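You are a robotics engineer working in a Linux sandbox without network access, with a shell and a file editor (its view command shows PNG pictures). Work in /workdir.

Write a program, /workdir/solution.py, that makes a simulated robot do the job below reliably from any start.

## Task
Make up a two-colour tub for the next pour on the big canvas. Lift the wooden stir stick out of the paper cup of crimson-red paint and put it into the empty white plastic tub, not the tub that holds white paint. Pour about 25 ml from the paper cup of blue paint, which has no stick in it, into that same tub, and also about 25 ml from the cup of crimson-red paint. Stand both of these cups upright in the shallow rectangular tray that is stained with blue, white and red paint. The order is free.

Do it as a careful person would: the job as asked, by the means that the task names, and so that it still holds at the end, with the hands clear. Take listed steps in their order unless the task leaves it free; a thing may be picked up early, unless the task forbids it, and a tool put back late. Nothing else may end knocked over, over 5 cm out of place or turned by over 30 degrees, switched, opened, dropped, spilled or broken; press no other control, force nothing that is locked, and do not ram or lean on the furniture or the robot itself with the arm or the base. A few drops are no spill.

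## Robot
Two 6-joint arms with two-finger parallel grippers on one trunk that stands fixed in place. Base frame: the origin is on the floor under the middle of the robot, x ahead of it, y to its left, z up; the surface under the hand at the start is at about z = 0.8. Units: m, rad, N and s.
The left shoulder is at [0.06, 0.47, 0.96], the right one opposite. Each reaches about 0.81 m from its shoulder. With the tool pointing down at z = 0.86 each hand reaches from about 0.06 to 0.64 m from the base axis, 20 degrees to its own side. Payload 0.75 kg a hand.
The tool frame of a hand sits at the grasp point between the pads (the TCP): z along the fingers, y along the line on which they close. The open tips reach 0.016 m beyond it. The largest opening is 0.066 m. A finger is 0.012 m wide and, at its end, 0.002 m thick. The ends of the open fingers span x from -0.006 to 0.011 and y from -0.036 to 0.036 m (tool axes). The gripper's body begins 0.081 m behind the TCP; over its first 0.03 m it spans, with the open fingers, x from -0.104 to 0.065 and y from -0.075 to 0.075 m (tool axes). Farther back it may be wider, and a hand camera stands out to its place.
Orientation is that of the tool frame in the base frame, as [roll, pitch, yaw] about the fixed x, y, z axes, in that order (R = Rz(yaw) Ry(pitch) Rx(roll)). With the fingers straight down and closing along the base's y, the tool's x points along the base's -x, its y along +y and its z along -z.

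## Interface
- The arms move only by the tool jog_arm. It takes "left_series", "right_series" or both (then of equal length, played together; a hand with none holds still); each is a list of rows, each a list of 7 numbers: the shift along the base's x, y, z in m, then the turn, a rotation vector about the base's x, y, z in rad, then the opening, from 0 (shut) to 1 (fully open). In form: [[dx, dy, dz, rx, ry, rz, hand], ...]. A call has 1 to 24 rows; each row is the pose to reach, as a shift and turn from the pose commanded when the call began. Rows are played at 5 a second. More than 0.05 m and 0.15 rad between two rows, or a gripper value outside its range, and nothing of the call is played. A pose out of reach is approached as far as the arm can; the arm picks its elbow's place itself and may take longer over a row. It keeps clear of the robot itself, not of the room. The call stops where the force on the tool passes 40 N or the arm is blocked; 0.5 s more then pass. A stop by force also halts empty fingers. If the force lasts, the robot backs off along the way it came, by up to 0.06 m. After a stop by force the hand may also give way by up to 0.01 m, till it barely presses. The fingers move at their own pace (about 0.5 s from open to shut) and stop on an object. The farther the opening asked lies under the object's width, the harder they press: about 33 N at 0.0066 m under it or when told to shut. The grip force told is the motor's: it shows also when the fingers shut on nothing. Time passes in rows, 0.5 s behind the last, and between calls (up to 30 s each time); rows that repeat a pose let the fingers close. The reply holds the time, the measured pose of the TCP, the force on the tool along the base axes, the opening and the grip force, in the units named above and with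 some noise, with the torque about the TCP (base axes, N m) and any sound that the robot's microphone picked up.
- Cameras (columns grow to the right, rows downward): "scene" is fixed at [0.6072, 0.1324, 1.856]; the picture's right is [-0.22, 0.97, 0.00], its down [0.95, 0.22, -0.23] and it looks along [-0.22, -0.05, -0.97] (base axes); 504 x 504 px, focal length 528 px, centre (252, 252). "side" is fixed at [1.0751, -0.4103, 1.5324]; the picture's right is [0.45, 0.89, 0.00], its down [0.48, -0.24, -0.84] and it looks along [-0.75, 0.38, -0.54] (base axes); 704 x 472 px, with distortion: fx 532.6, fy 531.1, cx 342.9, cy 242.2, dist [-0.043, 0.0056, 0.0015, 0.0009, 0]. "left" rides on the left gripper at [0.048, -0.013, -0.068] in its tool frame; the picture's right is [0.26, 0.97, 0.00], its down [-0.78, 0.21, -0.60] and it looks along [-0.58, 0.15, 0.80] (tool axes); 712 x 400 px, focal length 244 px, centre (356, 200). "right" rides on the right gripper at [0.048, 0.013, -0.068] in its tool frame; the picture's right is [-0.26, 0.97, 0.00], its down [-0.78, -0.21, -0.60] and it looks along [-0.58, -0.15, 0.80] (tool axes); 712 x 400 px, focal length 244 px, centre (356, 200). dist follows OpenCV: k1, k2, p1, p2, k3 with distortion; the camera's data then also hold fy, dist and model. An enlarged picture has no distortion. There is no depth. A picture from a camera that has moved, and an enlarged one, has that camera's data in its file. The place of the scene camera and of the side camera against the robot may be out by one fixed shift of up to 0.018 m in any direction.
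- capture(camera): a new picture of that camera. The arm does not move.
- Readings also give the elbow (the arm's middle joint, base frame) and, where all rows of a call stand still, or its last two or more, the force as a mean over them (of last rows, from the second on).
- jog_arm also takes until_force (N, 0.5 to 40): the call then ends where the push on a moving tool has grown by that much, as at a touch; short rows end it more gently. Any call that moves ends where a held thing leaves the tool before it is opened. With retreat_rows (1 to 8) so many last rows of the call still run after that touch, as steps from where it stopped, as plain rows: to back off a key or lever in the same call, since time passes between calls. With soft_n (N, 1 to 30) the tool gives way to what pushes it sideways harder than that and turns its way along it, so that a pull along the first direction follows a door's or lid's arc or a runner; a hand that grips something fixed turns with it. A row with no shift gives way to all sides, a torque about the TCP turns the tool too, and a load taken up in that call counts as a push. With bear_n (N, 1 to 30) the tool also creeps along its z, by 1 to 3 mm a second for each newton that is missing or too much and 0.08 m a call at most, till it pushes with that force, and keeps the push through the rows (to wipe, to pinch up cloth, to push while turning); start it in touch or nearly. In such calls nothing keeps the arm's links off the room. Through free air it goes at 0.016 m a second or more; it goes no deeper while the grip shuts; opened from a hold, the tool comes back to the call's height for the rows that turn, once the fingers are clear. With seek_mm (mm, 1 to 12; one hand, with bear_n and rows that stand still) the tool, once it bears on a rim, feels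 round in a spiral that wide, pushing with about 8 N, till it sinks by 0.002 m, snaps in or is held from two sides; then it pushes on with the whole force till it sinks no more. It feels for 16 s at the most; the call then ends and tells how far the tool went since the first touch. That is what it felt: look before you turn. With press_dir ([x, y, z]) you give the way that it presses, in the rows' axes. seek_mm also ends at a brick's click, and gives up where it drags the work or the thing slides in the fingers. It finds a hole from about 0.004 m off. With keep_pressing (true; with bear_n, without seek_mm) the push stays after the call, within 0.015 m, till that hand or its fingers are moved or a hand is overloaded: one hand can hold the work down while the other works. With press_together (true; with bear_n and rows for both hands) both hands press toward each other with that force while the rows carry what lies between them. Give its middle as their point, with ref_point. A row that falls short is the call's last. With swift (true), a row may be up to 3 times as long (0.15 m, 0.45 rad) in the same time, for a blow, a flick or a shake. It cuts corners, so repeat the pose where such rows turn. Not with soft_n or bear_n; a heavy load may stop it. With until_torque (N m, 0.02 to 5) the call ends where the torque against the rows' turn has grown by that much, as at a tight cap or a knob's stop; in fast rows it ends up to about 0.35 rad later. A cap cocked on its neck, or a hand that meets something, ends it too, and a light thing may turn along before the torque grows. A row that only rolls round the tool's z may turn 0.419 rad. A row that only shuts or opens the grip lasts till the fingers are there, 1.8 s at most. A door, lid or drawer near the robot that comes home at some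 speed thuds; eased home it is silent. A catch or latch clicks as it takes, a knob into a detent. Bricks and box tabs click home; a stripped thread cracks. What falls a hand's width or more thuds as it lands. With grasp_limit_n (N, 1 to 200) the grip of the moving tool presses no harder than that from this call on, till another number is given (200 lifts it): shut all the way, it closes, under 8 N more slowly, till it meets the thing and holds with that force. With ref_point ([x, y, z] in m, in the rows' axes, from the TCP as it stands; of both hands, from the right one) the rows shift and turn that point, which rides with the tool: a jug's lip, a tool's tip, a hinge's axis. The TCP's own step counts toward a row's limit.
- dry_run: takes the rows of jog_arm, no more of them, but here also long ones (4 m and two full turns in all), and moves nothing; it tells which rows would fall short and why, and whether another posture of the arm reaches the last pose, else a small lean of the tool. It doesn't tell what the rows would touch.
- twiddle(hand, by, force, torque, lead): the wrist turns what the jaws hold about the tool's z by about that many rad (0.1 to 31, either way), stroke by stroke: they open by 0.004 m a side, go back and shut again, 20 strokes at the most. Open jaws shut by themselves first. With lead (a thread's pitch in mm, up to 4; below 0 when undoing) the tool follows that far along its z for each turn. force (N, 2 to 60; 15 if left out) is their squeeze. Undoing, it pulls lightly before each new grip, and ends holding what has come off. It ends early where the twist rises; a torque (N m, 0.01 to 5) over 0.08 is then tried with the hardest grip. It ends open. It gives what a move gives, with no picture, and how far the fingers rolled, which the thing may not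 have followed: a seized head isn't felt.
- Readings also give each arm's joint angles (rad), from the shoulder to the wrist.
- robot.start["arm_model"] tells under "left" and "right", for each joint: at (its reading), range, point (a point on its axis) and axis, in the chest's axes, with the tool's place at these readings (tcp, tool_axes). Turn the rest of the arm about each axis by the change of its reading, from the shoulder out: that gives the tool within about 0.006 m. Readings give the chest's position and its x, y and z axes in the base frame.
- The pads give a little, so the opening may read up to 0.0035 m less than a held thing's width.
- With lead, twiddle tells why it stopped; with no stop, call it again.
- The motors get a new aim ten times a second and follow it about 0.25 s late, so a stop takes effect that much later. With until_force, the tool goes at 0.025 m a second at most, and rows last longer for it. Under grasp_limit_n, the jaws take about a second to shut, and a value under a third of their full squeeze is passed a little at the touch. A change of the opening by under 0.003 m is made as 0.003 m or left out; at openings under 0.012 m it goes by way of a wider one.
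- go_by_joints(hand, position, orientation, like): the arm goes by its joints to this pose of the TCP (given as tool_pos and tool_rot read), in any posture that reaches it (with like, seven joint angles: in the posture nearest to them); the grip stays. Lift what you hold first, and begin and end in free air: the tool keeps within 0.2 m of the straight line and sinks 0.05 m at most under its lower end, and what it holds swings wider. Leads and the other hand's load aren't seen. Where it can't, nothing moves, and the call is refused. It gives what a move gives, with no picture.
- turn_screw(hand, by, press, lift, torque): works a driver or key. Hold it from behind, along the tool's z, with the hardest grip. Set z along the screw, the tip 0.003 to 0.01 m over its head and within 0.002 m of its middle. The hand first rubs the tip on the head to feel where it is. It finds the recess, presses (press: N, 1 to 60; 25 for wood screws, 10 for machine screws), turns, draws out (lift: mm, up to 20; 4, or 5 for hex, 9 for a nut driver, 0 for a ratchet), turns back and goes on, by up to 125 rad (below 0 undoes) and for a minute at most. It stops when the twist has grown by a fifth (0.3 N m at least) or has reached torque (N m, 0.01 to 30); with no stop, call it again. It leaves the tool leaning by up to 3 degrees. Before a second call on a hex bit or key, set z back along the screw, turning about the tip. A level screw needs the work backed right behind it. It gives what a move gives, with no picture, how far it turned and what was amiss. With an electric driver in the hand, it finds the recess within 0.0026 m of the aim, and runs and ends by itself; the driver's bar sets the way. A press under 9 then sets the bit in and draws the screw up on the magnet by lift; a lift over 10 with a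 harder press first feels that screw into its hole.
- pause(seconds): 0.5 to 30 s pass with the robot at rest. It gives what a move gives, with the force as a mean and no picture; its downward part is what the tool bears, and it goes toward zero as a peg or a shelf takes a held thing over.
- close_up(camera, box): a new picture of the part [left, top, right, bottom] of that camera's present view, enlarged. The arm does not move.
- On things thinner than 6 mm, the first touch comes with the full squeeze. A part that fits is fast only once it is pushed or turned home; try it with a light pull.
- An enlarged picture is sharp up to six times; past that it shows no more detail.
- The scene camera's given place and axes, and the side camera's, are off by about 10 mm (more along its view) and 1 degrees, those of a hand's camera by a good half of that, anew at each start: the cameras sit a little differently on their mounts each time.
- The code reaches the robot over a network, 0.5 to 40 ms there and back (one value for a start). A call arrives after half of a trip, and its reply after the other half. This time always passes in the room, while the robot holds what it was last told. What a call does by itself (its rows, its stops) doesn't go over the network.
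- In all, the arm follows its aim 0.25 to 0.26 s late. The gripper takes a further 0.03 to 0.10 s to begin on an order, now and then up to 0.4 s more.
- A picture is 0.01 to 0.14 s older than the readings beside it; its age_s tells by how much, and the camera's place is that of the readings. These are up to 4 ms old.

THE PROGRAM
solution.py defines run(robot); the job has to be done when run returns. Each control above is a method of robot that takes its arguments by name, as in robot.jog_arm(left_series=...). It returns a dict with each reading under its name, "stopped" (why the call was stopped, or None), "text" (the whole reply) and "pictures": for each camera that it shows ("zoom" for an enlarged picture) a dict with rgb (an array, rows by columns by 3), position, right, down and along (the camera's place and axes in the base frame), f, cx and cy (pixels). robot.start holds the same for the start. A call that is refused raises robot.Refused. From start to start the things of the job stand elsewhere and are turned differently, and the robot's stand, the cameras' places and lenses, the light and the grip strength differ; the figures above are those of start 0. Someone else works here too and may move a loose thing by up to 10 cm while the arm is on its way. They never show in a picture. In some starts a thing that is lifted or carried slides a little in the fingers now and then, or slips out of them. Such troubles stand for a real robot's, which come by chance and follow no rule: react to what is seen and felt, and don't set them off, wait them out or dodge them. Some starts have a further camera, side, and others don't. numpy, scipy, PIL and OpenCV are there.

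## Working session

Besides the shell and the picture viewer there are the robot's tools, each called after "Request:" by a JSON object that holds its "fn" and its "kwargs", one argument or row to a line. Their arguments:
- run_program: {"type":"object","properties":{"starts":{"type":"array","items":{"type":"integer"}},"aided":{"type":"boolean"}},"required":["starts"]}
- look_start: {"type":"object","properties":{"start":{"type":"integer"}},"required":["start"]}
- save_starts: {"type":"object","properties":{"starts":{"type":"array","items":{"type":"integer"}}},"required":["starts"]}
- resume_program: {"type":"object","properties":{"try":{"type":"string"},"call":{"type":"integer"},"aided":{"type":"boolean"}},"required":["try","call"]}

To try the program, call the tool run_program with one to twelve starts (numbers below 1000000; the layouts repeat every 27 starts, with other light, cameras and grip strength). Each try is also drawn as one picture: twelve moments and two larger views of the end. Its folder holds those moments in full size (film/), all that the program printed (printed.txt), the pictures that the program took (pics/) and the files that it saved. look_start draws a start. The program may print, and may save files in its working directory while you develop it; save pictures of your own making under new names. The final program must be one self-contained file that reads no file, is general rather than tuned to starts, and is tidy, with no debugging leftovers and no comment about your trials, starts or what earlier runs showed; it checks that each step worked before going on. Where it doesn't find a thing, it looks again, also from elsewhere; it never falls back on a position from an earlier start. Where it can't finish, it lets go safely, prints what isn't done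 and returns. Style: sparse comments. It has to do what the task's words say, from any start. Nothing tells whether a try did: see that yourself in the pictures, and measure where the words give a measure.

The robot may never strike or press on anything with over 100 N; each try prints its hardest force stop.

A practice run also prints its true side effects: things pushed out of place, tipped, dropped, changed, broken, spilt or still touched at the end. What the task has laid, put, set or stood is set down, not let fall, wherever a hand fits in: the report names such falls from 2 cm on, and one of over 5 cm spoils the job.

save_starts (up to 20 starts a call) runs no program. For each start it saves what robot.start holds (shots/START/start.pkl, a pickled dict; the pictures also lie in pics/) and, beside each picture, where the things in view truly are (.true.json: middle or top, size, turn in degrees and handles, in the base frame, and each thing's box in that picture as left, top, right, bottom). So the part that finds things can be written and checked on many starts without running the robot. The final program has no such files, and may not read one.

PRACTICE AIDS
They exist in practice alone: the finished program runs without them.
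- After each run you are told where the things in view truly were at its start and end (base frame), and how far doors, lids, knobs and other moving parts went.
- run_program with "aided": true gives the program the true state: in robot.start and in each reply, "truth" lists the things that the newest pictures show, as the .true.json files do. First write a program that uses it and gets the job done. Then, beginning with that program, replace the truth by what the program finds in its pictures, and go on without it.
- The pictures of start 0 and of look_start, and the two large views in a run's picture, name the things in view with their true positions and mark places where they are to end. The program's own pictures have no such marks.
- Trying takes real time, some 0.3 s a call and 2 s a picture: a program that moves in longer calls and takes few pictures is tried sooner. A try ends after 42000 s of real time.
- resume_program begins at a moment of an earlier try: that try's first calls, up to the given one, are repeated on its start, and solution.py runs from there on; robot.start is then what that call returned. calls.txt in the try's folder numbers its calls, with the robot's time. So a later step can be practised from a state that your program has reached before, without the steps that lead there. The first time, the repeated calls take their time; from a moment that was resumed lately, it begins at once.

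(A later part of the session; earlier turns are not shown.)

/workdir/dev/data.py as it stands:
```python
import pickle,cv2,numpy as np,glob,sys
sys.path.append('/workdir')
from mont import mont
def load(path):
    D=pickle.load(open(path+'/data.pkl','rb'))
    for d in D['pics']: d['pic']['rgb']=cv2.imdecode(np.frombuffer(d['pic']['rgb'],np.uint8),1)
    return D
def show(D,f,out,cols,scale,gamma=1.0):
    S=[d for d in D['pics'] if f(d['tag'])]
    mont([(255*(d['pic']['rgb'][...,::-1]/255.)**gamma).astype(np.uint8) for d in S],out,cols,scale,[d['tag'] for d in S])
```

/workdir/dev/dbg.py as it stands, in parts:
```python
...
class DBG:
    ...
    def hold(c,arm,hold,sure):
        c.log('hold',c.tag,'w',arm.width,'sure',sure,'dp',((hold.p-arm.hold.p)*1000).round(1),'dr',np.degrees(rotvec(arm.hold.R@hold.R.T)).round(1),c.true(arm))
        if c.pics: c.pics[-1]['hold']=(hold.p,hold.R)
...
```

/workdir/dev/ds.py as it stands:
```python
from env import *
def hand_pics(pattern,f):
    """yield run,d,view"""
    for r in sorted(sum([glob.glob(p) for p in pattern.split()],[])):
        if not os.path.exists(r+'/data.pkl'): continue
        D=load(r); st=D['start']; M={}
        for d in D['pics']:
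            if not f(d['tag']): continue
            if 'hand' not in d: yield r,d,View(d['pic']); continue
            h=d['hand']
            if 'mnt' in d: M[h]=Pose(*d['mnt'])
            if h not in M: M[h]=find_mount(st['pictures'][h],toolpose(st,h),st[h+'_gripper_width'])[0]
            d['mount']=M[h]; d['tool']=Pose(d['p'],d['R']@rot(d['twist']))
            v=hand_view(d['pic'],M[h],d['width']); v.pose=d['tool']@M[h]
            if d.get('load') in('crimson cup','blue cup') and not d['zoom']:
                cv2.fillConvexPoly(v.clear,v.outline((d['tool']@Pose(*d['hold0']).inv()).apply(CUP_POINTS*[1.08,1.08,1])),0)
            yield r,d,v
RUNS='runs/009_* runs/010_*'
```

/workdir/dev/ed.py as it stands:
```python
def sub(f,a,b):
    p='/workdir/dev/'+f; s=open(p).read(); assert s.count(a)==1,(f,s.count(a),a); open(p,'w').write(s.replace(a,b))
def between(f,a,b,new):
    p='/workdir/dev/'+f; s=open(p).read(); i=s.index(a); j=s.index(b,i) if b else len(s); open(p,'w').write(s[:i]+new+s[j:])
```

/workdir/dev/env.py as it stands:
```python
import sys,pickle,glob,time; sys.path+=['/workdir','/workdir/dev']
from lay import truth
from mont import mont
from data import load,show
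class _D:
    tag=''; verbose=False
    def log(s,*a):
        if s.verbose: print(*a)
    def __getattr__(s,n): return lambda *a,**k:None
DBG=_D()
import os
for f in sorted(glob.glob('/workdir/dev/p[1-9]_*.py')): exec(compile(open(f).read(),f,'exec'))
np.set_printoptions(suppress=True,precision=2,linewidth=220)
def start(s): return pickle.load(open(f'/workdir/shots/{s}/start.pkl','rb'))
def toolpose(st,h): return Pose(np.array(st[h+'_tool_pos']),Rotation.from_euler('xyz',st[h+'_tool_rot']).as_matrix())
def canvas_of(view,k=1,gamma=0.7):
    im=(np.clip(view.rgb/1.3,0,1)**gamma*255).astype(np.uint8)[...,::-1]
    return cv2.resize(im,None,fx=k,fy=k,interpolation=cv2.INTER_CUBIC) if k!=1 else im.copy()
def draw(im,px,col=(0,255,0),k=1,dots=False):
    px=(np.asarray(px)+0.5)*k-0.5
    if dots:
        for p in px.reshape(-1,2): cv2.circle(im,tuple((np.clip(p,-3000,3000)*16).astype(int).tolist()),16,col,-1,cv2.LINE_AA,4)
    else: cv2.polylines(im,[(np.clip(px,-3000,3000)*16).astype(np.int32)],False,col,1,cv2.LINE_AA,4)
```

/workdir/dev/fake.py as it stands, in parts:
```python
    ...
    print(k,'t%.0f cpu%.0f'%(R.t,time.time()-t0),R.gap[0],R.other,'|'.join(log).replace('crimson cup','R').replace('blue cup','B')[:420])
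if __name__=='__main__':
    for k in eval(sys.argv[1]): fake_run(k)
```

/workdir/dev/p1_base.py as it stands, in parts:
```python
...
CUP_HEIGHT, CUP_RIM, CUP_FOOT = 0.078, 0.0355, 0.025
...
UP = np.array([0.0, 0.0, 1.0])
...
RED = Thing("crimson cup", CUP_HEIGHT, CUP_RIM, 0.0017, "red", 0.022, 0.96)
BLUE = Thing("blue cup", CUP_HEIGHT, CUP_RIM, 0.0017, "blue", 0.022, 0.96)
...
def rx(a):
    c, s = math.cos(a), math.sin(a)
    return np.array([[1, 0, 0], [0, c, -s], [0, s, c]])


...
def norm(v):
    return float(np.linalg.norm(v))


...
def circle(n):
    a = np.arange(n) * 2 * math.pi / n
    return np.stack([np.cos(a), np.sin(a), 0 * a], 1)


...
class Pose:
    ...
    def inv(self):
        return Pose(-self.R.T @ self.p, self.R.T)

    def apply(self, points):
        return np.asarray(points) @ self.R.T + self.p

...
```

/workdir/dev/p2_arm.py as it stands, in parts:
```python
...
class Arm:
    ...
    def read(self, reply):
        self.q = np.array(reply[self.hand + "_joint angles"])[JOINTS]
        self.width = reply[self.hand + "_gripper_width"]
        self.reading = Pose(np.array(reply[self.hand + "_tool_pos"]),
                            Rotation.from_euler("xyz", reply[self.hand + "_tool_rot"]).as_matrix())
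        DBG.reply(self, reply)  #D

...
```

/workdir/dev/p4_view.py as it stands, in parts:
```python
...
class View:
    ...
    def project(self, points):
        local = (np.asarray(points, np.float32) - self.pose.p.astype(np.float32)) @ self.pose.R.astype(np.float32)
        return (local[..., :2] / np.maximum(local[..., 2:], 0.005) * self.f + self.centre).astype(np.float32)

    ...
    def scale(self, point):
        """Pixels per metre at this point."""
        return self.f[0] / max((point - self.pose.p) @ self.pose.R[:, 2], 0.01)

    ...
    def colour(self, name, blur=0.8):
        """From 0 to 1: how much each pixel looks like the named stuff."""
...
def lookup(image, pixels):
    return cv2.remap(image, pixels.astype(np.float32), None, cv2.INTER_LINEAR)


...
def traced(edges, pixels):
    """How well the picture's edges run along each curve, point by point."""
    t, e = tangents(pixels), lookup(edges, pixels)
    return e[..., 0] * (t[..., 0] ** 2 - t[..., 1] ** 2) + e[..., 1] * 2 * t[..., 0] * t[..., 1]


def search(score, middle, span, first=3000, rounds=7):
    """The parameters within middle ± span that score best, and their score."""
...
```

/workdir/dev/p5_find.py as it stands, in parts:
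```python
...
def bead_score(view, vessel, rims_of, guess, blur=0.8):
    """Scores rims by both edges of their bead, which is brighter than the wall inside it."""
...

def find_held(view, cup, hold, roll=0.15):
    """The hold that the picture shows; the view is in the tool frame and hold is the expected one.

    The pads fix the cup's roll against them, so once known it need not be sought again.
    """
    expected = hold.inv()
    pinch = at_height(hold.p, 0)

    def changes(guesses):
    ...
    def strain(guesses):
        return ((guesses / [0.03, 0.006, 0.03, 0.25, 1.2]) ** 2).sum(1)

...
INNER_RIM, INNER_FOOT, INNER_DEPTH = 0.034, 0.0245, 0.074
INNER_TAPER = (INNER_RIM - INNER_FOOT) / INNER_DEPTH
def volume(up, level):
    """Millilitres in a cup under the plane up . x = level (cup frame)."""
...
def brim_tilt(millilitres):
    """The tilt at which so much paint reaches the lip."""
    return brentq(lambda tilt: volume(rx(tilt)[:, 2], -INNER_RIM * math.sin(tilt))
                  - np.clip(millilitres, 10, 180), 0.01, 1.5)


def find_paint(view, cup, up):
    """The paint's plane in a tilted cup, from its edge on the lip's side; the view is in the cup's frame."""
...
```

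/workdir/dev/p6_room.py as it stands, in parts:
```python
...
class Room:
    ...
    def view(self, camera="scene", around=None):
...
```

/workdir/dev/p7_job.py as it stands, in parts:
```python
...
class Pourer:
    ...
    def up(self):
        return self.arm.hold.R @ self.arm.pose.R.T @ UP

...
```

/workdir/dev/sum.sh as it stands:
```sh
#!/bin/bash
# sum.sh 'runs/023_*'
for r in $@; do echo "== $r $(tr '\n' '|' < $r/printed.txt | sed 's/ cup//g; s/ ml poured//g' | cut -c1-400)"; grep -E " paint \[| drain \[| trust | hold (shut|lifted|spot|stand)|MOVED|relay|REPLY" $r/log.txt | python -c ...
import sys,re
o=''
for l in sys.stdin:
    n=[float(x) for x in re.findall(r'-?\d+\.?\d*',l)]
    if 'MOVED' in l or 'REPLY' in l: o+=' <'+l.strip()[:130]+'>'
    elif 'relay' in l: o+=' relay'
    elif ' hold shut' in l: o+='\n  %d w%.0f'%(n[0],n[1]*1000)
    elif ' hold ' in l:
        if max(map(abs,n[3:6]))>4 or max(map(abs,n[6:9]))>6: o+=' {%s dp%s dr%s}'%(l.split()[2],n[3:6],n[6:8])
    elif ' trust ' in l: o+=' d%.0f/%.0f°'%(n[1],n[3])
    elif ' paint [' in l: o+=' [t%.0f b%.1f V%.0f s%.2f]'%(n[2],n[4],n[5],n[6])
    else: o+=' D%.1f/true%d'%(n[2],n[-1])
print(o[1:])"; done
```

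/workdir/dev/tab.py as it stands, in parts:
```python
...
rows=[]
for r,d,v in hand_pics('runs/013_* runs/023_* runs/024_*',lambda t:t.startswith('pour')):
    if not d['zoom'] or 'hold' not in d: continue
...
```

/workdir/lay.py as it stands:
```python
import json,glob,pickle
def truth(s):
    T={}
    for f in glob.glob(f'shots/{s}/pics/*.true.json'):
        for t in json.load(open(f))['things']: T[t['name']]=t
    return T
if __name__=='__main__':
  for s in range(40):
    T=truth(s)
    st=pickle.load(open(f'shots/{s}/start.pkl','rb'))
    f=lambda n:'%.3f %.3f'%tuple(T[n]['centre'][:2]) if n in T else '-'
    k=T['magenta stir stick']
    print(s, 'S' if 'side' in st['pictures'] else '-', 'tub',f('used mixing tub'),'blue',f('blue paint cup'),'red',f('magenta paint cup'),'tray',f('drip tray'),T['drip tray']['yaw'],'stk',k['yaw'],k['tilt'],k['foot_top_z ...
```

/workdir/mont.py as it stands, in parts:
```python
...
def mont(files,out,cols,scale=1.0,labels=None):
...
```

```bash
cd /workdir; bash dev/sum.sh runs/023_start{8,10,12,2,6} runs/024_start{22,39}; cat dev/pv.py; python - <<'E'
import sys; sys.path.insert(0,'dev')
from env import *
print([(v,round(np.degrees(brim_tilt(v)),1)) for v in range(20,111,10)])
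def V(th,z0):
    u=rx(th)[:,2]
    return volume(u,z0*(u[2]-INNER_TAPER*math.sin(th))-INNER_RIM*math.sin(th))
for v in (50,60,70,85,100):
    th=brim_tilt(v)-.13; z0=brentq(lambda z:V(th,z)-v,-.06,.01); o=[]
    for e in np.radians([-6,-3,3,6]):
        t=brim_tilt(v-26.5); o.append(round(V(th+e,z0)-V(t+e,0)-1.5,1))
    print(v,round(z0*1e3,1),o)
E
```

```text
== runs/023_start8 blue: 13.5|the tub is out of reach|blue: 28.5|crimson: 28.7|Done.|
  129 w5 d29/2° d28/0° d30/3° d30/3° [t22 b52.7 V73 s0.56] [t45 b52.6 V73 s0.47] D60.6/true62 [t51 b56.8 V58 s0.47] d28/7° d29/10° [t22 b56.9 V58 s0.56] [t50 b57.0 V57 s0.53]
  297 w5 d28/3° d28/0° d28/0° d28/0° [t22 b60.1 V47 s0.29] [t53 b59.5 V49 s0.38] D63.5/true66 [t55 b64.5 V34 s0.34]
  419 w5 d21/4° d20/1° d20/1° d20/1° [t22 b43.4 V102 s0.54] [t36 b44.2 V100 s0.51] D52.5/true55 [t43 b53.4 V70 s0.38]
== runs/023_start10 blue: 23.6|crimson: 18.4|crimson: 23.9|Done.|
  115 w5 d27/4° d28/3° d28/3° d28/3° [t21 b57.6 V55 s0.21] [t50 b58.1 V54 s0.37] D67.1/true68 [t58 b66.4 V29 s0.27]
  242 w6 d23/1° d22/0° d22/0° d22/0° [t22 b51.3 V77 s0.26] [t44 b52.0 V75 s0.47] D59.7/true59 [t51 b57.6 V55 s0.29] D62.1/true60 [t51 b59.3 V50 s0.28]
== runs/023_start12 blue: 21.9|blue: 27.3|cannot see how the crimson sits in the hand|the left arm was stopped: stopped in row 1 (left hand): the held thing left the tool; the commanded pose is now the measured one|crimson: 22.0|crimson: 23.6|Done.|
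  113 w5 d33/2° d34/1° d34/1° d33/4° [t22 b56.0 V61 s0.21] [t48 b57.3 V56 s0.31] D66.2/true66 [t57 b64.8 V33 s0.26] D67.4/true68 [t56 b66.8 V28 s0.25]
  293 w5 d26/5° {lifted dp[-2.6, 1.6, -18.5] dr[-0.1, 15.8]} <297.6 REPLY ['stopped in row 1 (left hand): the held thing left the tool; the commanded pose is now the measured one']>
  324 w6 d25/3° d24/5° d24/5° d24/5° [t22 b52.9 V72 s0.28] [t45 b54.6 V66 s0.27] D63.2/true60 [t55 b61.6 V42 s0.27] D64.0/true61 [t55 b62.2 V41 s0.29]
== runs/023_start2 the blue does not sit well in the fingers|blue: 22.9|crimson: 12.7|crimson: 23.2|Done.|
<91.6 MOVED used mixing tub [0.383, 0.083, 0.854] 80.0 -> [0.375, 0.094, 0.858] 79.0 6 stick over> relay relay
  149 w5 d29/3° d30/1° <167.0 REPLY ["right hand out of reach, approached as far as the arm can: row 1 (row 1: the arm can't take that pose from this post>
  199 w5 d30/1° {lifted dp[-2.3, -1.3, 18.4] dr[-5.3, -3.1]} d11/6°
  247 w5 d29/1° d29/0° d29/3° d29/3° [t21 b51.3 V77 s0.62] [t44 b52.9 V72 s0.51] D60.9/true61 [t52 b60.0 V47 s0.42]
  375 w6 d27/3° d27/0° d27/0° d27/0° [t22 b46.8 V92 s0.69] [t39 b47.8 V89 s0.70] D55.7/true55 [t47 b52.1 V75 s0.69] D58.8/true57 [t47 b55.0 V64 s0.60] {stand dp[-1.6, -1.2, 5.1] dr[2.3, -3.5]}
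== runs/023_start6 blue: 22.9|crimson: 28.1|Done.|
relay relay
  144 w5 d32/5° d31/0°
  190 w4 d32/6° d33/1° d32/2° d32/2° [t22 b59.6 V49 s0.24] [t52 b62.1 V41 s0.28] D72.8/true69 [t64 b71.4 V16 s0.20]
  326 w6 d27/6° d27/0° d27/0° d27/7° [t22 b46.4 V94 s0.67] [t39 b48.1 V88 s0.58] D56.2/true53 [t50 b56.6 V59 s0.44]
  53 w4 d35/8° d36/2° [t21 b57.5 V56 s0.36] [t50 b61.8 V42 s0.34] D72.3/true66 [t64 b64.1 V35 s0.19] D74.9/true69 [t67 b68.0 V24 s0.14]
== runs/024_start39 own 20.1 left 39.0|own 23.1 left 35.9|again 36.0|
  48 w5 d33/3° d33/1° [t21 b52.3 V74 s0.29] [t45 b56.1 V61 s0.31] D64.5/true61 [t56 b62.7 V39 s0.18] D66.4/true62 [t56 b63.8 V36 s0.27] [t55 b63.7 V36 s0.24]
from ds import *
# pv.py runs tag : paint fits
ims=[]
for r,d,v in hand_pics(sys.argv[1],lambda t:t.startswith(sys.argv[2])):
    if not d['zoom'] or 'hold' not in d: continue
    hold=Pose(*d['hold']); v.pose=hold@d['mount']; up=hold.R@d['tool'].R.T@UP; cup=RED if 'crim' in d['load'] else BLUE
    if up[2]>math.cos(float(sys.argv[3]) if len(sys.argv)>3 else .5): continue
    u,level,s=find_paint(v,cup,up); V=volume(u,level)
    turns=heading(-u)+np.linspace(-1.2,1.2,25); ring=np.stack([np.cos(turns),np.sin(turns),0*turns],1); side=ring@u
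    z=(level-INNER_RIM*side)/(u[2]+INNER_TAPER*side)
    im=canvas_of(v); draw(im,v.project(ring*(INNER_RIM+INNER_TAPER*z)[:,None]+z[:,None]*UP),dots=True); draw(im,v.project(circle(30)*(CUP_RIM-.00085)),(0,0,255),dots=True)
    x=int(v.project(np.zeros(3))[0]); im=im[:,max(0,x-330):x+170].copy()
    cv2.putText(im,'%s t%.0f tilt%.1f true%s V%.0f s%.2f'%(r[-7:],d['t'],np.degrees(np.arccos(u[2])),d['truth'].get('blue paint cup' if cup is BLUE else 'magenta paint cup',{}).get('tilt'),V,s),(5,15),0,.5,(0,0,255),1); ims.append(im)
mont(ims,'m1.png',3,1)
[(20, np.float64(69.8)), (30, np.float64(65.9)), (40, np.float64(62.4)), (50, np.float64(59.2)), (60, np.float64(56.2)), (70, np.float64(53.4)), (80, np.float64(50.6)), (90, np.float64(47.5)), (100, np.float64(44.2)), (110, np.float64(40.7))]
50 -12.6 [24.6, 25.2, 24.4, 23.5]
60 -11.6 [22.5, 24.3, 24.8, 24.2]
70 -10.6 [20.2, 23.1, 25.6, 25.3]
85 -9.0 [18.1, 21.8, 27.3, 28.3]
100 -7.7 [18.4, 21.5, 28.5, 31.1]
```

```bash
cd /workdir; python dev/t_level.py 'runs/023_*' 2>&1 | cut -c1-220; python dev/pv.py 'runs/023_start8 runs/023_start2' pour .7
```

```text
runs/023_start1 the hand camera does not show what the scene camera shows|the hand camera does not show what the scene camera shows|the hand camera does not show what
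  t107 z-105.1 0.0ml  t140 z-105.0 0.6ml  t172 z-105.0 0.6ml  t204 z-105.0 0.6ml  t235 z-105.2 -0.6ml  t268 z-105.1 0.0ml  t300 z-105.1 0.0ml  t333 z-105.1 0.0ml  t365 z-105.2 -0.6ml  t396 z-105.2 -0.6ml  t427 z-105.1 0.
runs/023_start10 blue cup: 23.6 ml poured|crimson cup: 18.4 ml poured|crimson cup: 23.9 ml poured|Done.|
  t94 z-104.2 0.0ml  t220 z-100.8 19.8ml  t387 z-97.1 41.7ml
runs/023_start12 blue cup: 21.9 ml poured|blue cup: 27.3 ml poured|cannot see how the crimson cup sits in the hand|the left arm was stopped: stopped in row 1 (left han
  t92 z-103.1 0.0ml  t272 z-98.6 26.7ml  t306 z-98.5 27.3ml  t473 z-94.8 49.6ml
runs/023_start2 the blue cup does not sit well in the fingers|blue cup: 22.9 ml poured|crimson cup: 12.7 ml poured|crimson cup: 23.2 ml poured|Done.|
  t100 z-102.3 0.0ml  t131 z-102.3 0.0ml  t176 z-102.4 -0.6ml  t224 z-102.3 0.0ml  t355 z-98.7 21.5ml  t521 z-96.9 32.4ml
runs/023_start6 blue cup: 22.9 ml poured|crimson cup: 28.1 ml poured|Done.|
  t96 z-108.7 0.0ml  t125 z-108.9 -1.1ml  t169 z-108.7 0.0ml  t306 z-103.4 29.1ml  t434 z-99.7 49.8ml
runs/023_start8 blue cup: 13.5 ml poured|the tub is out of reach|blue cup: 28.5 ml poured|crimson cup: 28.7 ml poured|Done.|
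  t110 z-102.7 0.0ml  t273 z-100.4 13.6ml  t401 z-97.8 29.2ml  t521 z-93.8 53.6ml
```

View /workdir/m1.png

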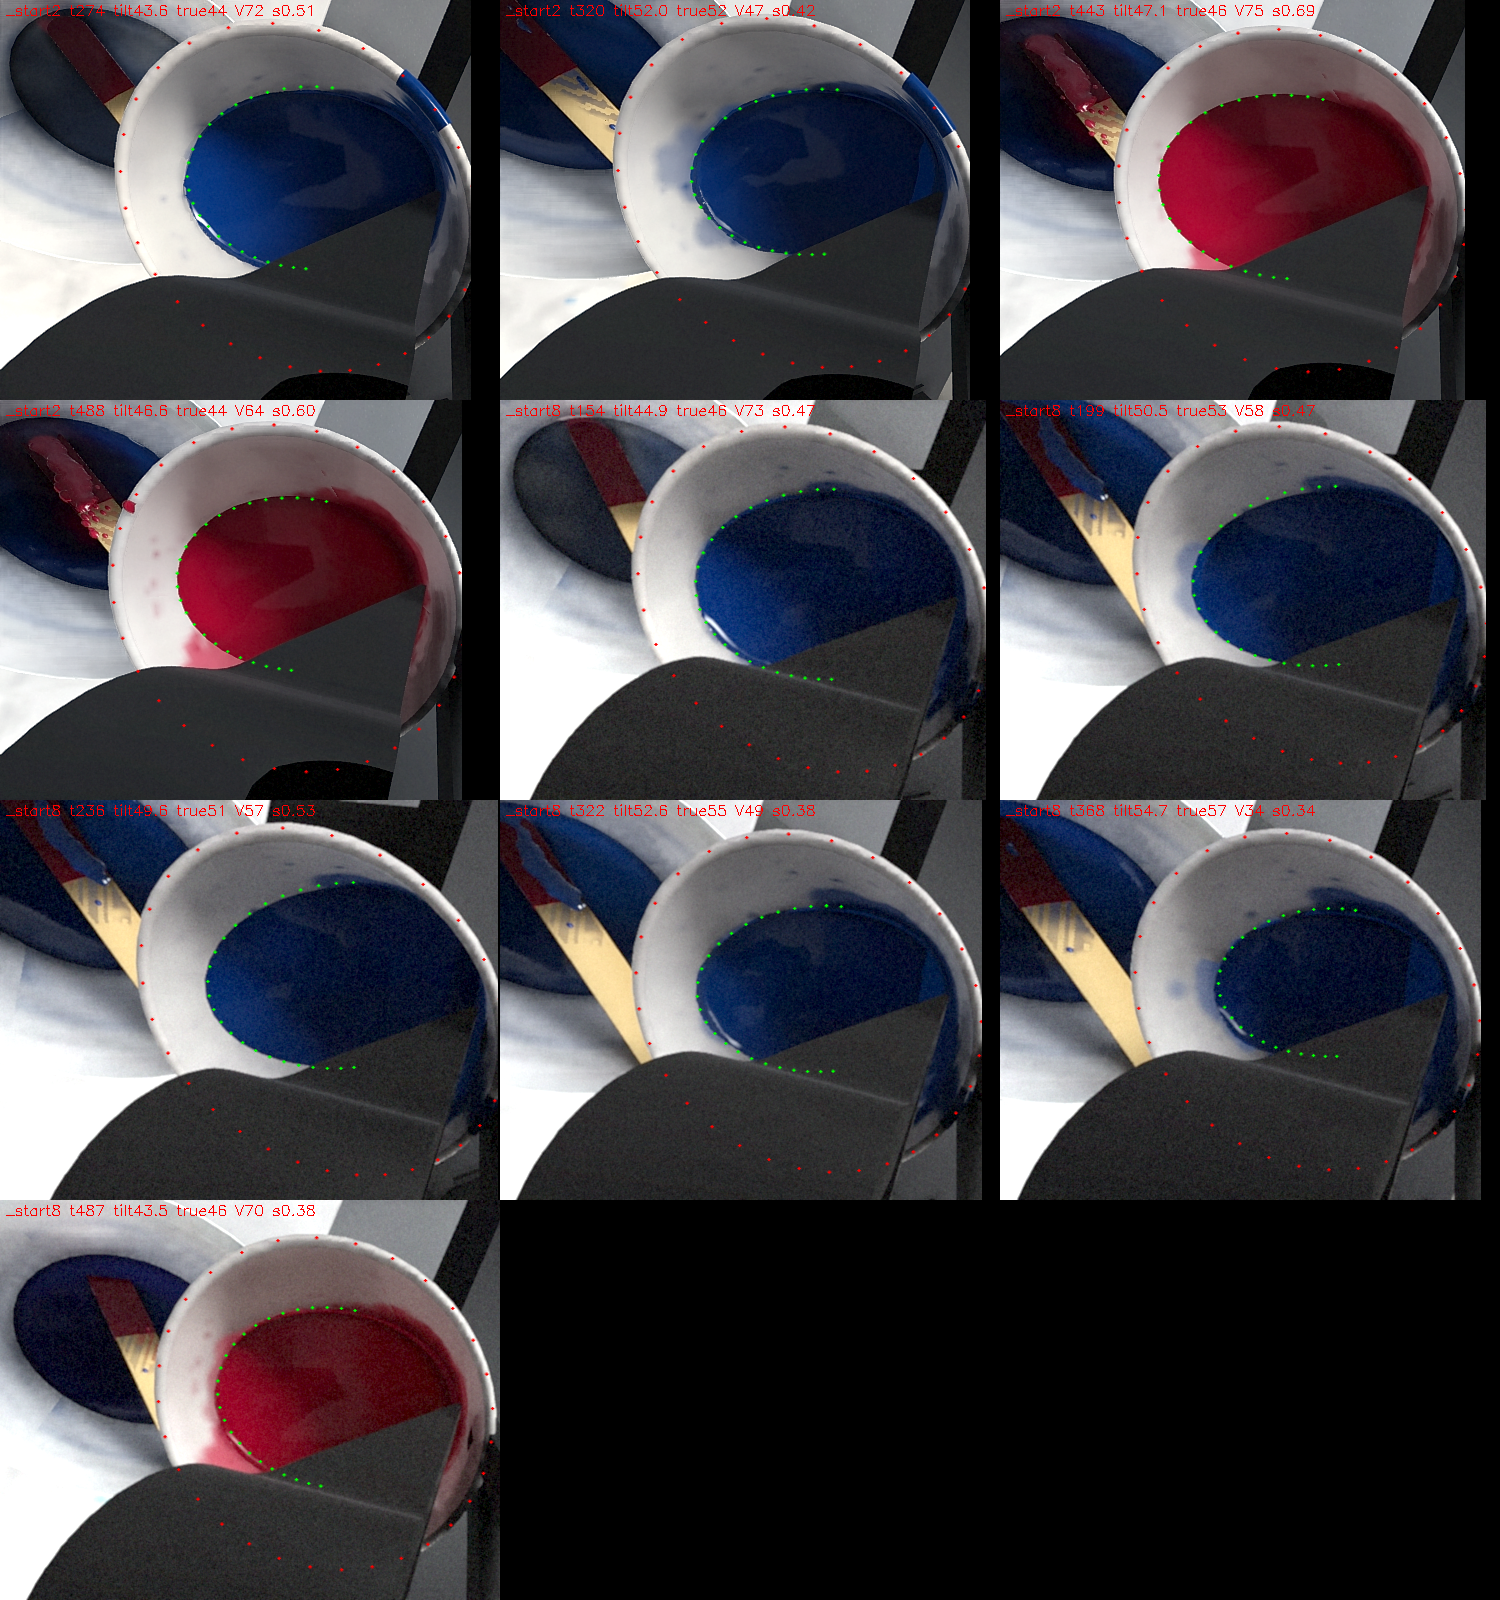

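```bash
cd /workdir; cat > dev/a.py <<'E'
from ds import *
ims=[]
for r,d,v in hand_pics('runs/023_*',lambda t:t=='drained'):
    im=canvas_of(v,2); hold=Pose(*d['hold0']); c=(v.project((d['tool']@hold.inv()).apply([0,CUP_RIM,0]))*2).astype(int)
    im=im[max(0,c[1]-170):c[1]+90,max(0,c[0]-170):c[0]+130].copy(); im=cv2.resize(im,(300,260))
    cv2.putText(im,'%s t%.0f'%(r[-7:],d['t']),(5,15),0,.5,(0,200,0),1); ims.append(im)
mont(ims,'m1.png',5,1)
E
python dev/a.py
```

```text
(no output)
```

View /workdir/m1.png

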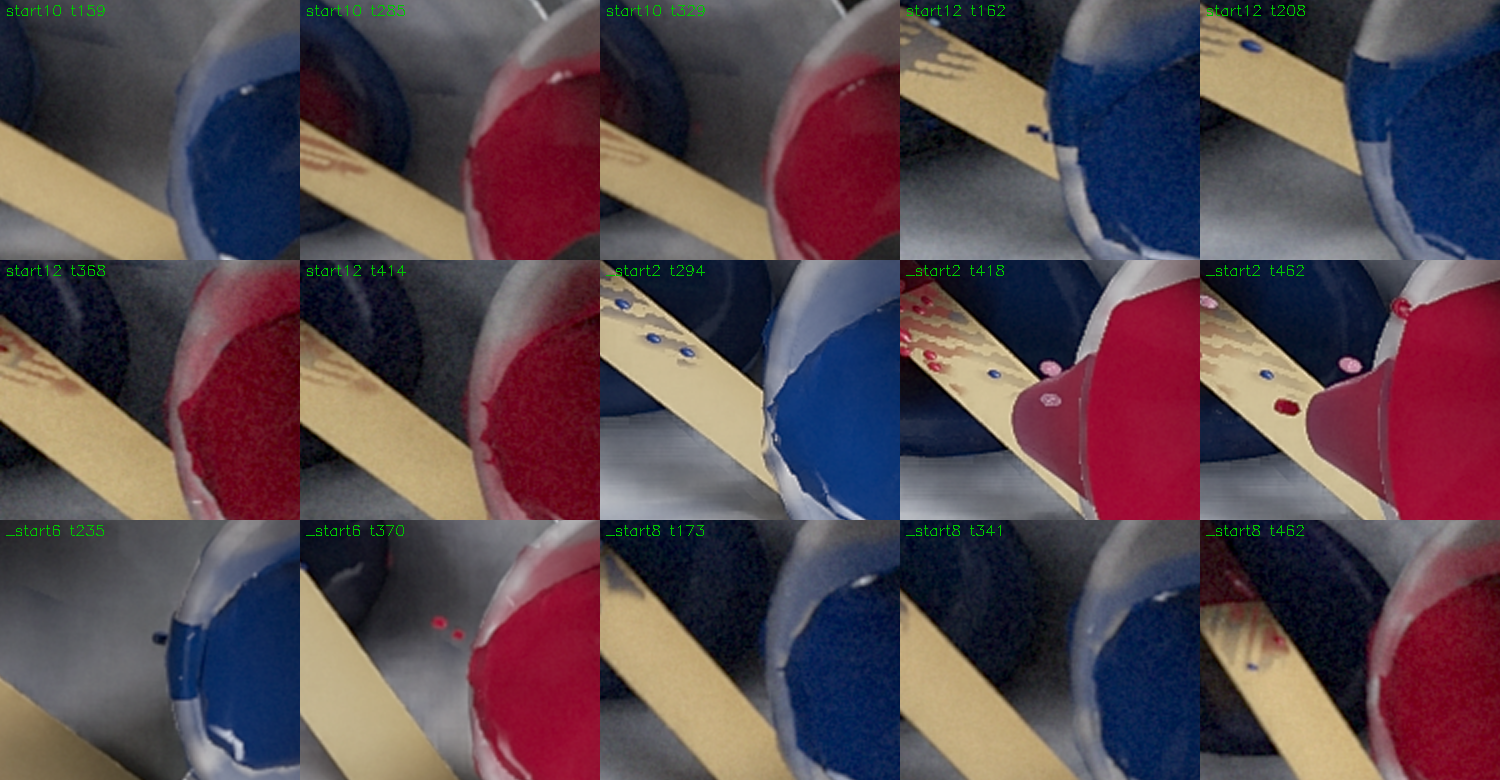

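```bash
cd /workdir; ls runs | tail -3; grep -nE "drain|paint \[|floor|hold pour" runs/023_start8/log.txt | cut -c1-170 | head -30
```

```text
024_start22
024_start39
024_start8
58: 147.6 hold pour blue cup w 0.004 sure 0.981 dp [-0.1  0.4 -0.2] dr [-0.1 -0.6 -0. ] ([0.314, 0.128, 0.982], 23)
59: 147.6 paint [ 21.772  21.523 -82.991  52.652] 72.678 0.556
60: 153.8 hold pour blue cup w 0.004 sure 0.984 dp [-0.2  0.1 -0.3] dr [-0.  -0.7  0. ] ([0.312, 0.127, 0.984], 46)
61: 153.8 paint [ 45.204  44.917 -86.078  52.571] 72.966 0.469
62: 153.8 floor [0.005 0.009] 0.98
63: 157.7 drain [ 60.604  60.574 -89.802] ([0.311, 0.127, 0.982], 62)
64: 199.4 hold pour blue cup w 0.004 sure 0.975 dp [-0.5 -0.9  2.1] dr [ 1.2 -2.8 -0. ] ([0.315, 0.126, 0.98], 53)
65: 199.4 paint [ 52.296  50.52  -85.187  56.836] 57.978 0.471
66: 199.4 floor [ 0.02  -0.022] 0.61
75: 222.6 hold pour blue cup w 0.003 sure 0.952 dp [-0.1  0.  -0.3] dr [-0.7 -2.8  0. ] ([0.324, 0.132, 0.976], 4)
77: 228.8 hold pour blue cup w 0.003 sure 0.972 dp [-0.2  0.2  0.2] dr [-0.1 -0.9  0. ] ([0.315, 0.129, 0.981], 24)
78: 228.8 paint [ 21.772  21.612 -77.265  56.875] 57.843 0.564
79: 235.5 hold pour blue cup w 0.003 sure 0.967 dp [-0.  -0.  -0.4] dr [0.  0.6 0. ] ([0.312, 0.127, 0.985], 51)
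80: 235.5 paint [ 49.427  49.588 -87.085  57.013] 57.374 0.529
81: 235.5 floor [ 0.017 -0.02 ] 0.66
82: 248.0 hold pour blue cup w 0.003 sure 0.985 dp [-0.4 -0.4  0.8] dr [ 0.1 -4.6 -0. ] ([0.487, 0.454, 0.99], 4)
108: 315.2 hold pour blue cup w 0.005 sure 0.976 dp [-0.2  0.8 -0.5] dr [-0.2 -1.5  0. ] ([0.315, 0.13, 0.981], 24)
109: 315.2 paint [ 21.772  21.672 -76.325  60.11 ] 47.128 0.288
110: 322.3 hold pour blue cup w 0.005 sure 0.98 dp [-0.  -0.  -0.5] dr [0.  0.4 0. ] ([0.312, 0.128, 0.986], 55)
111: 322.3 paint [ 52.662  52.564 -86.047  59.532] 48.988 0.382
112: 322.3 floor [-0.003 -0.001] 0.63
113: 325.6 drain [ 63.539  63.474 -89.876] ([0.311, 0.127, 0.98], 66)
114: 368.4 hold pour blue cup w 0.005 sure 0.975 dp [-0.1 -0.1  0.2] dr [ 0.2 -0.5 -0. ] ([0.314, 0.127, 0.981], 57)
115: 368.4 paint [ 55.231  54.746 -90.11   64.476] 33.94 0.336
141: 436.8 hold pour crimson cup w 0.004 sure 0.96 dp [ 0.2  0.5 -0.3] dr [-0.1 -1.7 -0. ] ([0.312, 0.129, 0.984], 25)
142: 436.8 paint [ 21.772  21.678 -80.66   43.413] 102.342 0.535
143: 442.4 hold pour crimson cup w 0.004 sure 0.979 dp [-0.1 -0.1 -0.5] dr [ 0.  -0.7 -0. ] ([0.311, 0.128, 0.987], 39)
144: 442.4 paint [ 35.965  36.078 -86.431  44.163] 100.169 0.505
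145: 442.4 floor [0.007 0.004] 1.0
146: 446.3 drain [ 52.66   52.544 -89.686] ([0.309, 0.128, 0.984], 55)
```

```bash
cd /workdir; python dev/pv.py 'runs/024_start22' pour .3; python -c "
import cv2; i=cv2.imread('m1.png'); cv2.imwrite('m1.png',cv2.resize(i,None,fx=.7,fy=.7,interpolation=cv2.INTER_AREA))"; grep -E "calibrated|mount|hold shut|hold lifted|miss" runs/024_start22/log.txt runs/024_start39/log.txt runs/023_start6/log.txt | cut -c6-190
```

```text
024_start22/log.txt:   3.8 mount left [ 0.045 -0.009 -0.059] 0.944
024_start22/log.txt:   8.5 mount right [ 0.055  0.009 -0.069] 0.966
024_start22/log.txt:  26.4 calibrated [-2.064 -1.427  2.424] [ 0.003 -0.018] [[-3, 1, 5], [7, 6, -12], [-1, 5, -3], [0, -4, -3], [1, -1, -3], [1, 0, -2], [4, -14, -15], [-1, -13, -6]]
024_start22/log.txt:  53.9 hold shut w 0.004 sure 0.958 dp [-1.   1.  -3.2] dr [ 4.7 -6.6  0. ] ([0.54, 0.04, 0.843], 11)
024_start22/log.txt:  56.6 hold lifted w 0.004 sure 0.966 dp [-0.7  1.2 -1. ] dr [0.1 1.6 0. ] ([0.54, 0.042, 0.871], 11)
024_start39/log.txt:   4.2 mount left [ 0.044 -0.008 -0.066] 0.948
024_start39/log.txt:   9.1 mount right [ 0.061  0.007 -0.068] 0.972
024_start39/log.txt:  25.7 calibrated [-1.006  0.727 -0.611] [ 0.016 -0.043] [[5, -3, 3], [2, 1, 0], [-2, -1, 5], [0, -1, 0], [0, 5, 1], [-2, 1, 2], [0, 3, 2]]
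024_start39/log.txt:  48.5 hold shut w 0.005 sure 0.955 dp [-0.   2.  -2.3] dr [ 0.8 -3.1  0. ] ([0.38, 0.033, 0.842], 5)
024_start39/log.txt:  51.1 hold lifted w 0.005 sure 0.942 dp [ 0.1 -0.  -0. ] dr [0.1 0.7 0. ] ([0.379, 0.033, 0.874], 5)
023_start6/log.txt:   7.0 mount left [ 0.057 -0.019 -0.064] 0.934
023_start6/log.txt:  12.4 mount right [ 0.046  0.015 -0.063] 0.972
023_start6/log.txt:  29.6 calibrated [-0.24  -0.773  1.748] [-0.029 -0.025] [[0, 1, -2], [5, 9, -5], [-2, -3, 2], [-2, -1, -1], [3, 4, -5], [-4, 3, 5], [1, -5, -7], [4, 0, -4]]
023_start6/log.txt: 121.2 calibrated [ 1.186 -2.565  5.874] [0. 0.] [[0, -5, 7], [3, -3, 8], [-9, 23, 5], [1, 4, 9], [-1, -4, 11], [1, 0, 13]]
023_start6/log.txt: 144.2 hold shut w 0.005 sure 0.94 dp [-0.2 -2.  -0.3] dr [-2.7 -3.8  0. ] ([0.547, -0.148, 0.842], 6)
023_start6/log.txt: 146.8 hold lifted w 0.005 sure 0.966 dp [-0.1  0.2  0.3] dr [-0.   0.2 -0. ] ([0.546, -0.148, 0.872], 6)
023_start6/log.txt: 190.5 hold shut w 0.004 sure 0.836 dp [-1.5  1.2 -1. ] dr [ 5.7 -1.9 -0. ] ([0.498, -0.011, 0.845], 10)
023_start6/log.txt: 193.3 hold lifted w 0.004 sure 0.922 dp [-0.3  0.1 -0.4] dr [ 0.2 -1.3 -0. ] ([0.498, -0.011, 0.876], 10)
023_start6/log.txt: 294.8 miss [ 1.1 -0.8  4.1] stand
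023_start6/log.txt: 326.3 hold shut w 0.006 sure 0.953 dp [-0.7  2.  -0.5] dr [ 5.9 -0.7  0. ] ([0.693, 0.225, 0.843], 10)
023_start6/log.txt: 329.1 hold lifted w 0.006 sure 0.983 dp [ 0.   0.  -0.1] dr [-0.1 -0.3  0. ] ([0.693, 0.226, 0.876], 10)
```

View /workdir/m1.png

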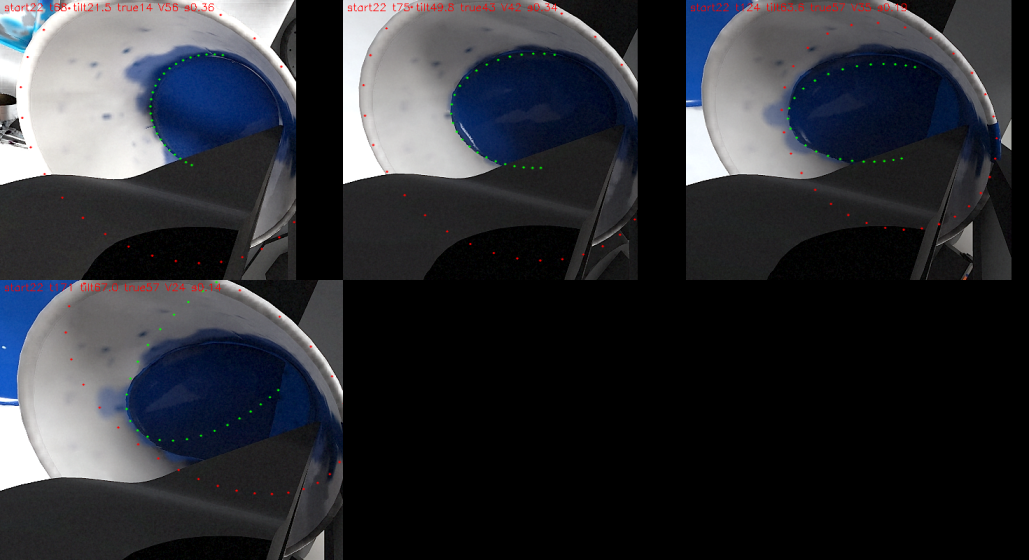

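```bash
cd /workdir; cat > dev/t_held.py <<'E'
from ds import *
from multiprocessing import Pool
def fit(view, cup, hold, roll, ys, yp, rp, pivot):
    expected = hold.inv()
    pinch = hold.p*[1,1,pivot]
    def changes(guesses):
        R = Rotation.from_rotvec(guesses[:, 3:] @ np.eye(3)[:2]).as_matrix()
        return guesses[:, :3] + pinch - R @ pinch, R
    def rims_of(guesses, count=120):
        p, R = changes(guesses)
        return expected.apply(p[:, None] + circle(count)[::-1] * (cup.radius - cup.bead / 2) @ R.transpose(0, 2, 1))
    def strain(guesses):
        return ((guesses / [0.03, yp, 0.03, rp, 1.2]) ** 2).sum(1)
    edges, paint = view.edges(view.scale(expected.p) * 0.0009, 0.012), view.colour(cup.content)
    def likeness(guesses):
        pixels = view.project(rims_of(guesses, 60))
        shown = np.maximum(lookup(view.clear, pixels).mean(1), 0.45)
        return (traced(edges, pixels) - lookup(paint, pixels)).mean(1) / shown - 0.2 * strain(guesses)
    guess, sure = search(likeness, np.zeros(5), [0.016, ys, 0.016, roll, 0.5], 16000, 12)
    for blur, span in ((1.5, 1.0), (0.8, 0.4)):
        score = bead_score(view, cup, rims_of, guess, blur)
        guess, q = search(lambda g: score(g) - 0.03 * strain(g), guess, np.array([0.003, 0.002, 0.005, roll / 2, 0.12]) * span, 2000, 14)
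    p, R = changes(guess[None])
    return (expected @ Pose(p[0], R[0])).inv(), sure, guess
items=[]; seen=set()
for r,d,v in hand_pics('runs/013_* runs/023_* runs/024_*',lambda t:t.startswith('pour') or t=='shut'):
    if not d['zoom'] or 'hold' not in d: continue
    if d['tag']=='shut': nominal=Pose(*d['hold0']); sv=v; sm=d['mount']; continue
    hold=Pose(*d['hold']); up=hold.R@d['tool'].R.T@UP; k=(r,d['load'])
    if up[2]>math.cos(.55) or k in seen or 'start10' in r and '013' in r: continue
    seen.add(k); v.pose=d['mount']; sv.pose=sm
    items.append((r[5:]+d['load'][0],v,sv,nominal,hold,d['tool'],RED if 'crim' in d['load'] else BLUE,d['truth']['blue paint cup' if 'blue' in d['load'] else 'magenta paint cup']['tilt']))
VAR=[(.15,.004,.006,.25,0),(.28,.008,.015,.6,0),(.28,.005,.006,.6,1),(.28,.008,.015,.6,1)]
def one(it):
    n,v,sv,nominal,hold,tool,cup,T=it; o=[]
    for var in VAR:
        h,s,g=fit(v,cup,nominal,*var); up=h.R@tool.R.T@UP
        o.append((T-np.degrees(math.acos(up[2])),np.degrees(math.asin(h.R[2,1]))+7.7,g[1]*1e3,s))
    return o
if __name__=='__main__':
    res=np.array(Pool(2).map(one,items))
    for it,o in zip(items,res): print(it[0].replace('start',''),' | '.join('e%+.0f r%.0f y%.0f'%tuple(x[:3]) for x in o))
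    print(res[:,:,0].mean(0),res[:,:,0].std(0),res[:,:,3].min(0))
E
time python dev/t_held.py
```

```text
013_0b e+2 r6 y-2 | e+3 r7 y-2 | e+4 r8 y-0 | e+4 r8 y-0
013_0c e+3 r3 y-2 | e+3 r3 y-2 | e+8 r8 y-1 | e+3 r3 y-1
013_11b e+2 r3 y-1 | e-0 r1 y-3 | e+11 r12 y-0 | e+7 r8 y-1
013_11c e+1 r3 y-2 | e+4 r5 y-2 | e+4 r5 y-2 | e+4 r6 y-2
013_12b e+1 r4 y-1 | e+2 r5 y-1 | e+2 r5 y-0 | e+2 r5 y-0
013_12c e-2 r1 y-2 | e-2 r1 y-2 | e-2 r1 y-2 | e-2 r1 y-2
013_13b e-0 r2 y-2 | e-0 r2 y-2 | e+2 r4 y-1 | e+2 r4 y-1
013_13c e-0 r2 y-2 | e+0 r2 y-2 | e+5 r7 y-1 | e+5 r7 y-1
013_5b e+4 r3 y-1 | e+4 r4 y-1 | e+4 r3 y-0 | e+4 r4 y0
013_5c e+4 r8 y-2 | e+6 r10 y-2 | e+10 r14 y1 | e+16 r21 y1
013_8b e+4 r4 y-2 | e+7 r7 y-2 | e+7 r7 y-1 | e+7 r7 y-1
013_9b e+2 r5 y-2 | e+3 r6 y-2 | e+3 r6 y-0 | e+3 r6 y-0
013_9c e+1 r4 y-1 | e+1 r4 y-1 | e+1 r4 y-0 | e+1 r4 y-0
023_10b e+5 r6 y-2 | e+6 r7 y-2 | e+5 r6 y0 | e+6 r7 y0
023_10c e+0 r3 y-1 | e+2 r4 y-1 | e+2 r4 y-0 | e+2 r4 y-0
023_12b e+0 r3 y-2 | e+1 r4 y-1 | e+1 r4 y-0 | e-0 r3 y-1
023_12c e-1 r6 y-3 | e+4 r12 y-2 | e+1 r9 y-0 | e+1 r9 y-0
023_2b e+2 r3 y-2 | e+2 r4 y-2 | e+4 r5 y-0 | e+4 r5 y0
023_2c e+3 r7 y-2 | e+4 r7 y-2 | e+4 r8 y-1 | e+4 r7 y-1
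023_6b e-3 r8 y-2 | e-4 r7 y-3 | e-3 r7 y-1 | e-2 r9 y-1
023_6c e-3 r7 y-3 | e-3 r7 y-3 | e-3 r7 y-1 | e-2 r8 y-1
023_8b e+4 r4 y-2 | e+5 r5 y-2 | e+5 r5 y-0 | e+5 r5 y-0
023_8c e+4 r5 y-2 | e+4 r6 y-2 | e+8 r9 y0 | e+7 r8 y0
024_14b e+3 r3 y-2 | e+3 r2 y-2 | e+16 r27 y3 | e+14 r21 y4
024_15b e+2 r7 y-2 | e+3 r7 y-2 | e+3 r7 y0 | e+2 r6 y-0
024_16b e+1 r2 y-2 | e+1 r2 y-2 | e+2 r4 y-1 | e+1 r2 y-1
024_22b e-14 r1 y-2 | e-15 r-3 y-4 | e-1 r10 y-0 | e-2 r10 y-1
024_39b e+3 r7 y-3 | e+6 r11 y-2 | e+6 r11 y1 | e+6 r11 y1
024_8b e+2 r4 y-1 | e+2 r4 y-1 | e+2 r4 y-0 | e+2 r4 y-0
[1.07 1.8  3.86 3.53] [3.49 4.01 4.08 4.04] [0.79 0.8  0.82 0.82]
real	0m57.982s
user	1m25.211s
sys	0m3.132s
```

```bash
cd /workdir; python - <<'E'
import re
s=open('dev/t_held.py').read()
s=s.replace("VAR=[(.15,.004,.006,.25,0),(.28,.008,.015,.6,0),(.28,.005,.006,.6,1),(.28,.008,.015,.6,1)]","VAR=[(.15,.004,.006,.25,0),(.22,.004,.006,.25,1),(.22,.004,.004,.15,1),(.22,.004,.002,.2,1),(.22,.004,.002,.2,1.5)]")
s=s.replace("h,s,g=fit(v,cup,nominal,*var); up=h.R@tool.R.T@UP","h,s,g=fit(sv,cup,nominal,*var); h,s,_=fit(v,cup,h,.002,*var[1:]); up=h.R@tool.R.T@UP")
s=s.replace("' | '.join('e%+.0f r%.0f y%.0f'%tuple(x[:3]) for x in o))","'true%.0f'%(o[0][1]-o[0][0]),' '.join('%+.0f'%x[0] for x in o))")
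open('dev/t_held.py','w').write(s)
E
time python dev/t_held.py
```

```text
013_0b true4 -0 +0 -1 +1 +1
013_0c true0 +1 +1 +1 +2 +2
013_11b true1 +2 +5 +2 +2 +2
013_11c true1 +0 +1 +0 +0 +0
013_12b true3 +2 +1 +1 +2 +1
013_12c true3 +2 +3 +3 +6 +5
013_13b true2 -1 -1 -1 -2 -1
013_13c true2 -0 -0 -1 +1 +1
013_5b true-0 +3 +3 +2 +3 +3
013_5c true6 +0 +1 +1 +1 +2
013_8b true-0 +2 +2 +2 +4 +4
013_9b true3 -2 -2 -2 +1 +2
013_9c true3 -2 -2 -1 -1 -0
023_10b true1 +2 +2 +0 +1 +1
023_10c true2 -1 -0 -1 +0 +0
023_12b true3 -2 +3 +2 +2 +1
023_12c true7 -4 -4 -4 -4 -4
023_2b true1 +0 +3 +3 +1 +1
023_2c true3 -1 -1 -1 +2 +1
023_6b true11 -5 -5 -5 -5 -5
023_6c true9 -3 -3 -4 -2 -2
023_8b true1 +2 +2 +2 +3 +3
023_8c true1 +3 +3 +2 +4 +4
024_14b true-1 +3 +3 +0 +3 +3
024_15b true4 +1 +0 +0 +1 +0
024_16b true1 +1 +1 +1 +1 +1
024_22b true12 -7 -4 -4 -4 -4
024_39b true5 -4 -2 -4 -6 -6
024_8b true2 -2 -0 -0 +0 +0
[-0.33  0.36 -0.25  0.61  0.58] [2.55 2.51 2.19 2.69 2.61] [0.8  0.8  0.79 0.8  0.8 ]
real	2m8.670s
user	3m34.387s
sys	0m4.796s
```

```bash
cd /workdir
cat > dev/a.py <<'E'
from ed import *
between('p5_find.py','def find_held','    def rims_of','''def find_held(view, cup, hold, roll):
    """The hold that the picture shows; the view is in the tool frame and hold is the expected one.

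    The pads fix the cup's roll against them, so once known it need not be sought again.
    """
    expected = hold.inv()

    def changes(guesses):
        R = Rotation.from_rotvec(guesses[:, 3:] @ np.eye(3)[:2]).as_matrix()
        return guesses[:, :3] + hold.p - R @ hold.p, R

''')
sub('p5_find.py','[0.03, 0.006, 0.03, 0.25, 1.2]','[0.03, 0.004, 0.03, 0.15, 1.2]')
sub('p5_find.py','''    edges, paint = view.edges(view.scale(expected.p) * 0.0009, 0.012), view.colour(cup.content)
''','''    blur = view.scale(expected.p) * 0.0009
    edges = view.edges(blur, 0.012)
    paint = cv2.dilate(view.colour(cup.content), np.ones((2 * int(blur) + 1,) * 2, np.uint8))
''')
sub('p5_find.py','roll / 2, 0.12]','roll / 3, 0.12]')
E
python dev/a.py
cat > dev/t_held2.py <<'E'
from ds import *
from multiprocessing import Pool
items=[]
for r,d,v in hand_pics('runs/023_* runs/024_*',lambda t:True):
    if not d['zoom'] or 'hold' not in d: continue
    v.pose=d['mount']
    if d['tag']=='shut': items.append([])
    items[-1].append((r[5:]+d['load'][0],d['tag'],d['t'],v,Pose(*d['hold0']),Pose(*d['hold']),RED if 'crim' in d['load'] else BLUE,d['tool'],d['width']))
def one(seq):
    hold=seq[0][4]; o=seq[0][0].replace('start',''); w0=0
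    for n,tag,t,v,h0,h1,cup,tool,w in seq:
        up=hold.R@tool.R.T@UP
        hold,s=find_held(v,cup,hold,.22 if abs(w-w0)>.0004 and up[2]>.96 else .002); w0=w
        dp=norm(hold.inv().p-h1.inv().p)*1e3; up=hold.R@tool.R.T@UP
        if dp>2.5 or s<.7: o+=' {%s %.0f dp%.0f s%.2f}'%(tag[:5],t,dp,s)
        if up[2]<.96:
            u=copy.copy(v); u.pose=hold@v.pose; o+=' %.0f'%volume(*find_paint(u,cup,up)[:2])
    return o
if __name__=='__main__': print('\n'.join(Pool(2).map(one,items,1)))
E
time python dev/t_held2.py
```

```text
023_10b 56 51 {pour  186 dp4 s0.88} 25
023_10c 77 75 55 49
023_12b 61 56 31 25
023_12c {lifte 296 dp2 s0.29}
023_12c 73 66 42 37
023_2b
023_2b {lifte 202 dp2 s0.57}
023_2b 77 74 48
023_2c 93 89 75 64
023_6b
023_6b 49 41 17
023_6c 94 90 63
023_8b 73 73 54 58 57
023_8b 47 49 34
023_8c 103 98 71
024_14b 62 67 {pour  117 dp0 s0.64} 40 {pour  163 dp0 s0.67} 39
024_15b {lifte 58 dp5 s0.86} {pour  68 dp10 s0.83} 137 {pour  74 dp16 s0.79} 45 {pour  121 dp19 s0.64} 25 {pour  166 dp22 s0.64} 14 {pour  213 dp21 s0.65} 13
024_16b 66 66 39 38
024_22b 54 46 {pour  124 dp15 s0.79} 23 {pour  171 dp14 s0.78} 20
024_39b 74 61 {pour  119 dp0 s0.70} 39 {pour  165 dp0 s0.61} 36 {pour  212 dp0 s0.57} 36
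024_8b 71 71 {pour  124 dp3 s0.96} 45 29 25
real	1m23.256s
user	2m8.907s
sys	0m2.514s
```

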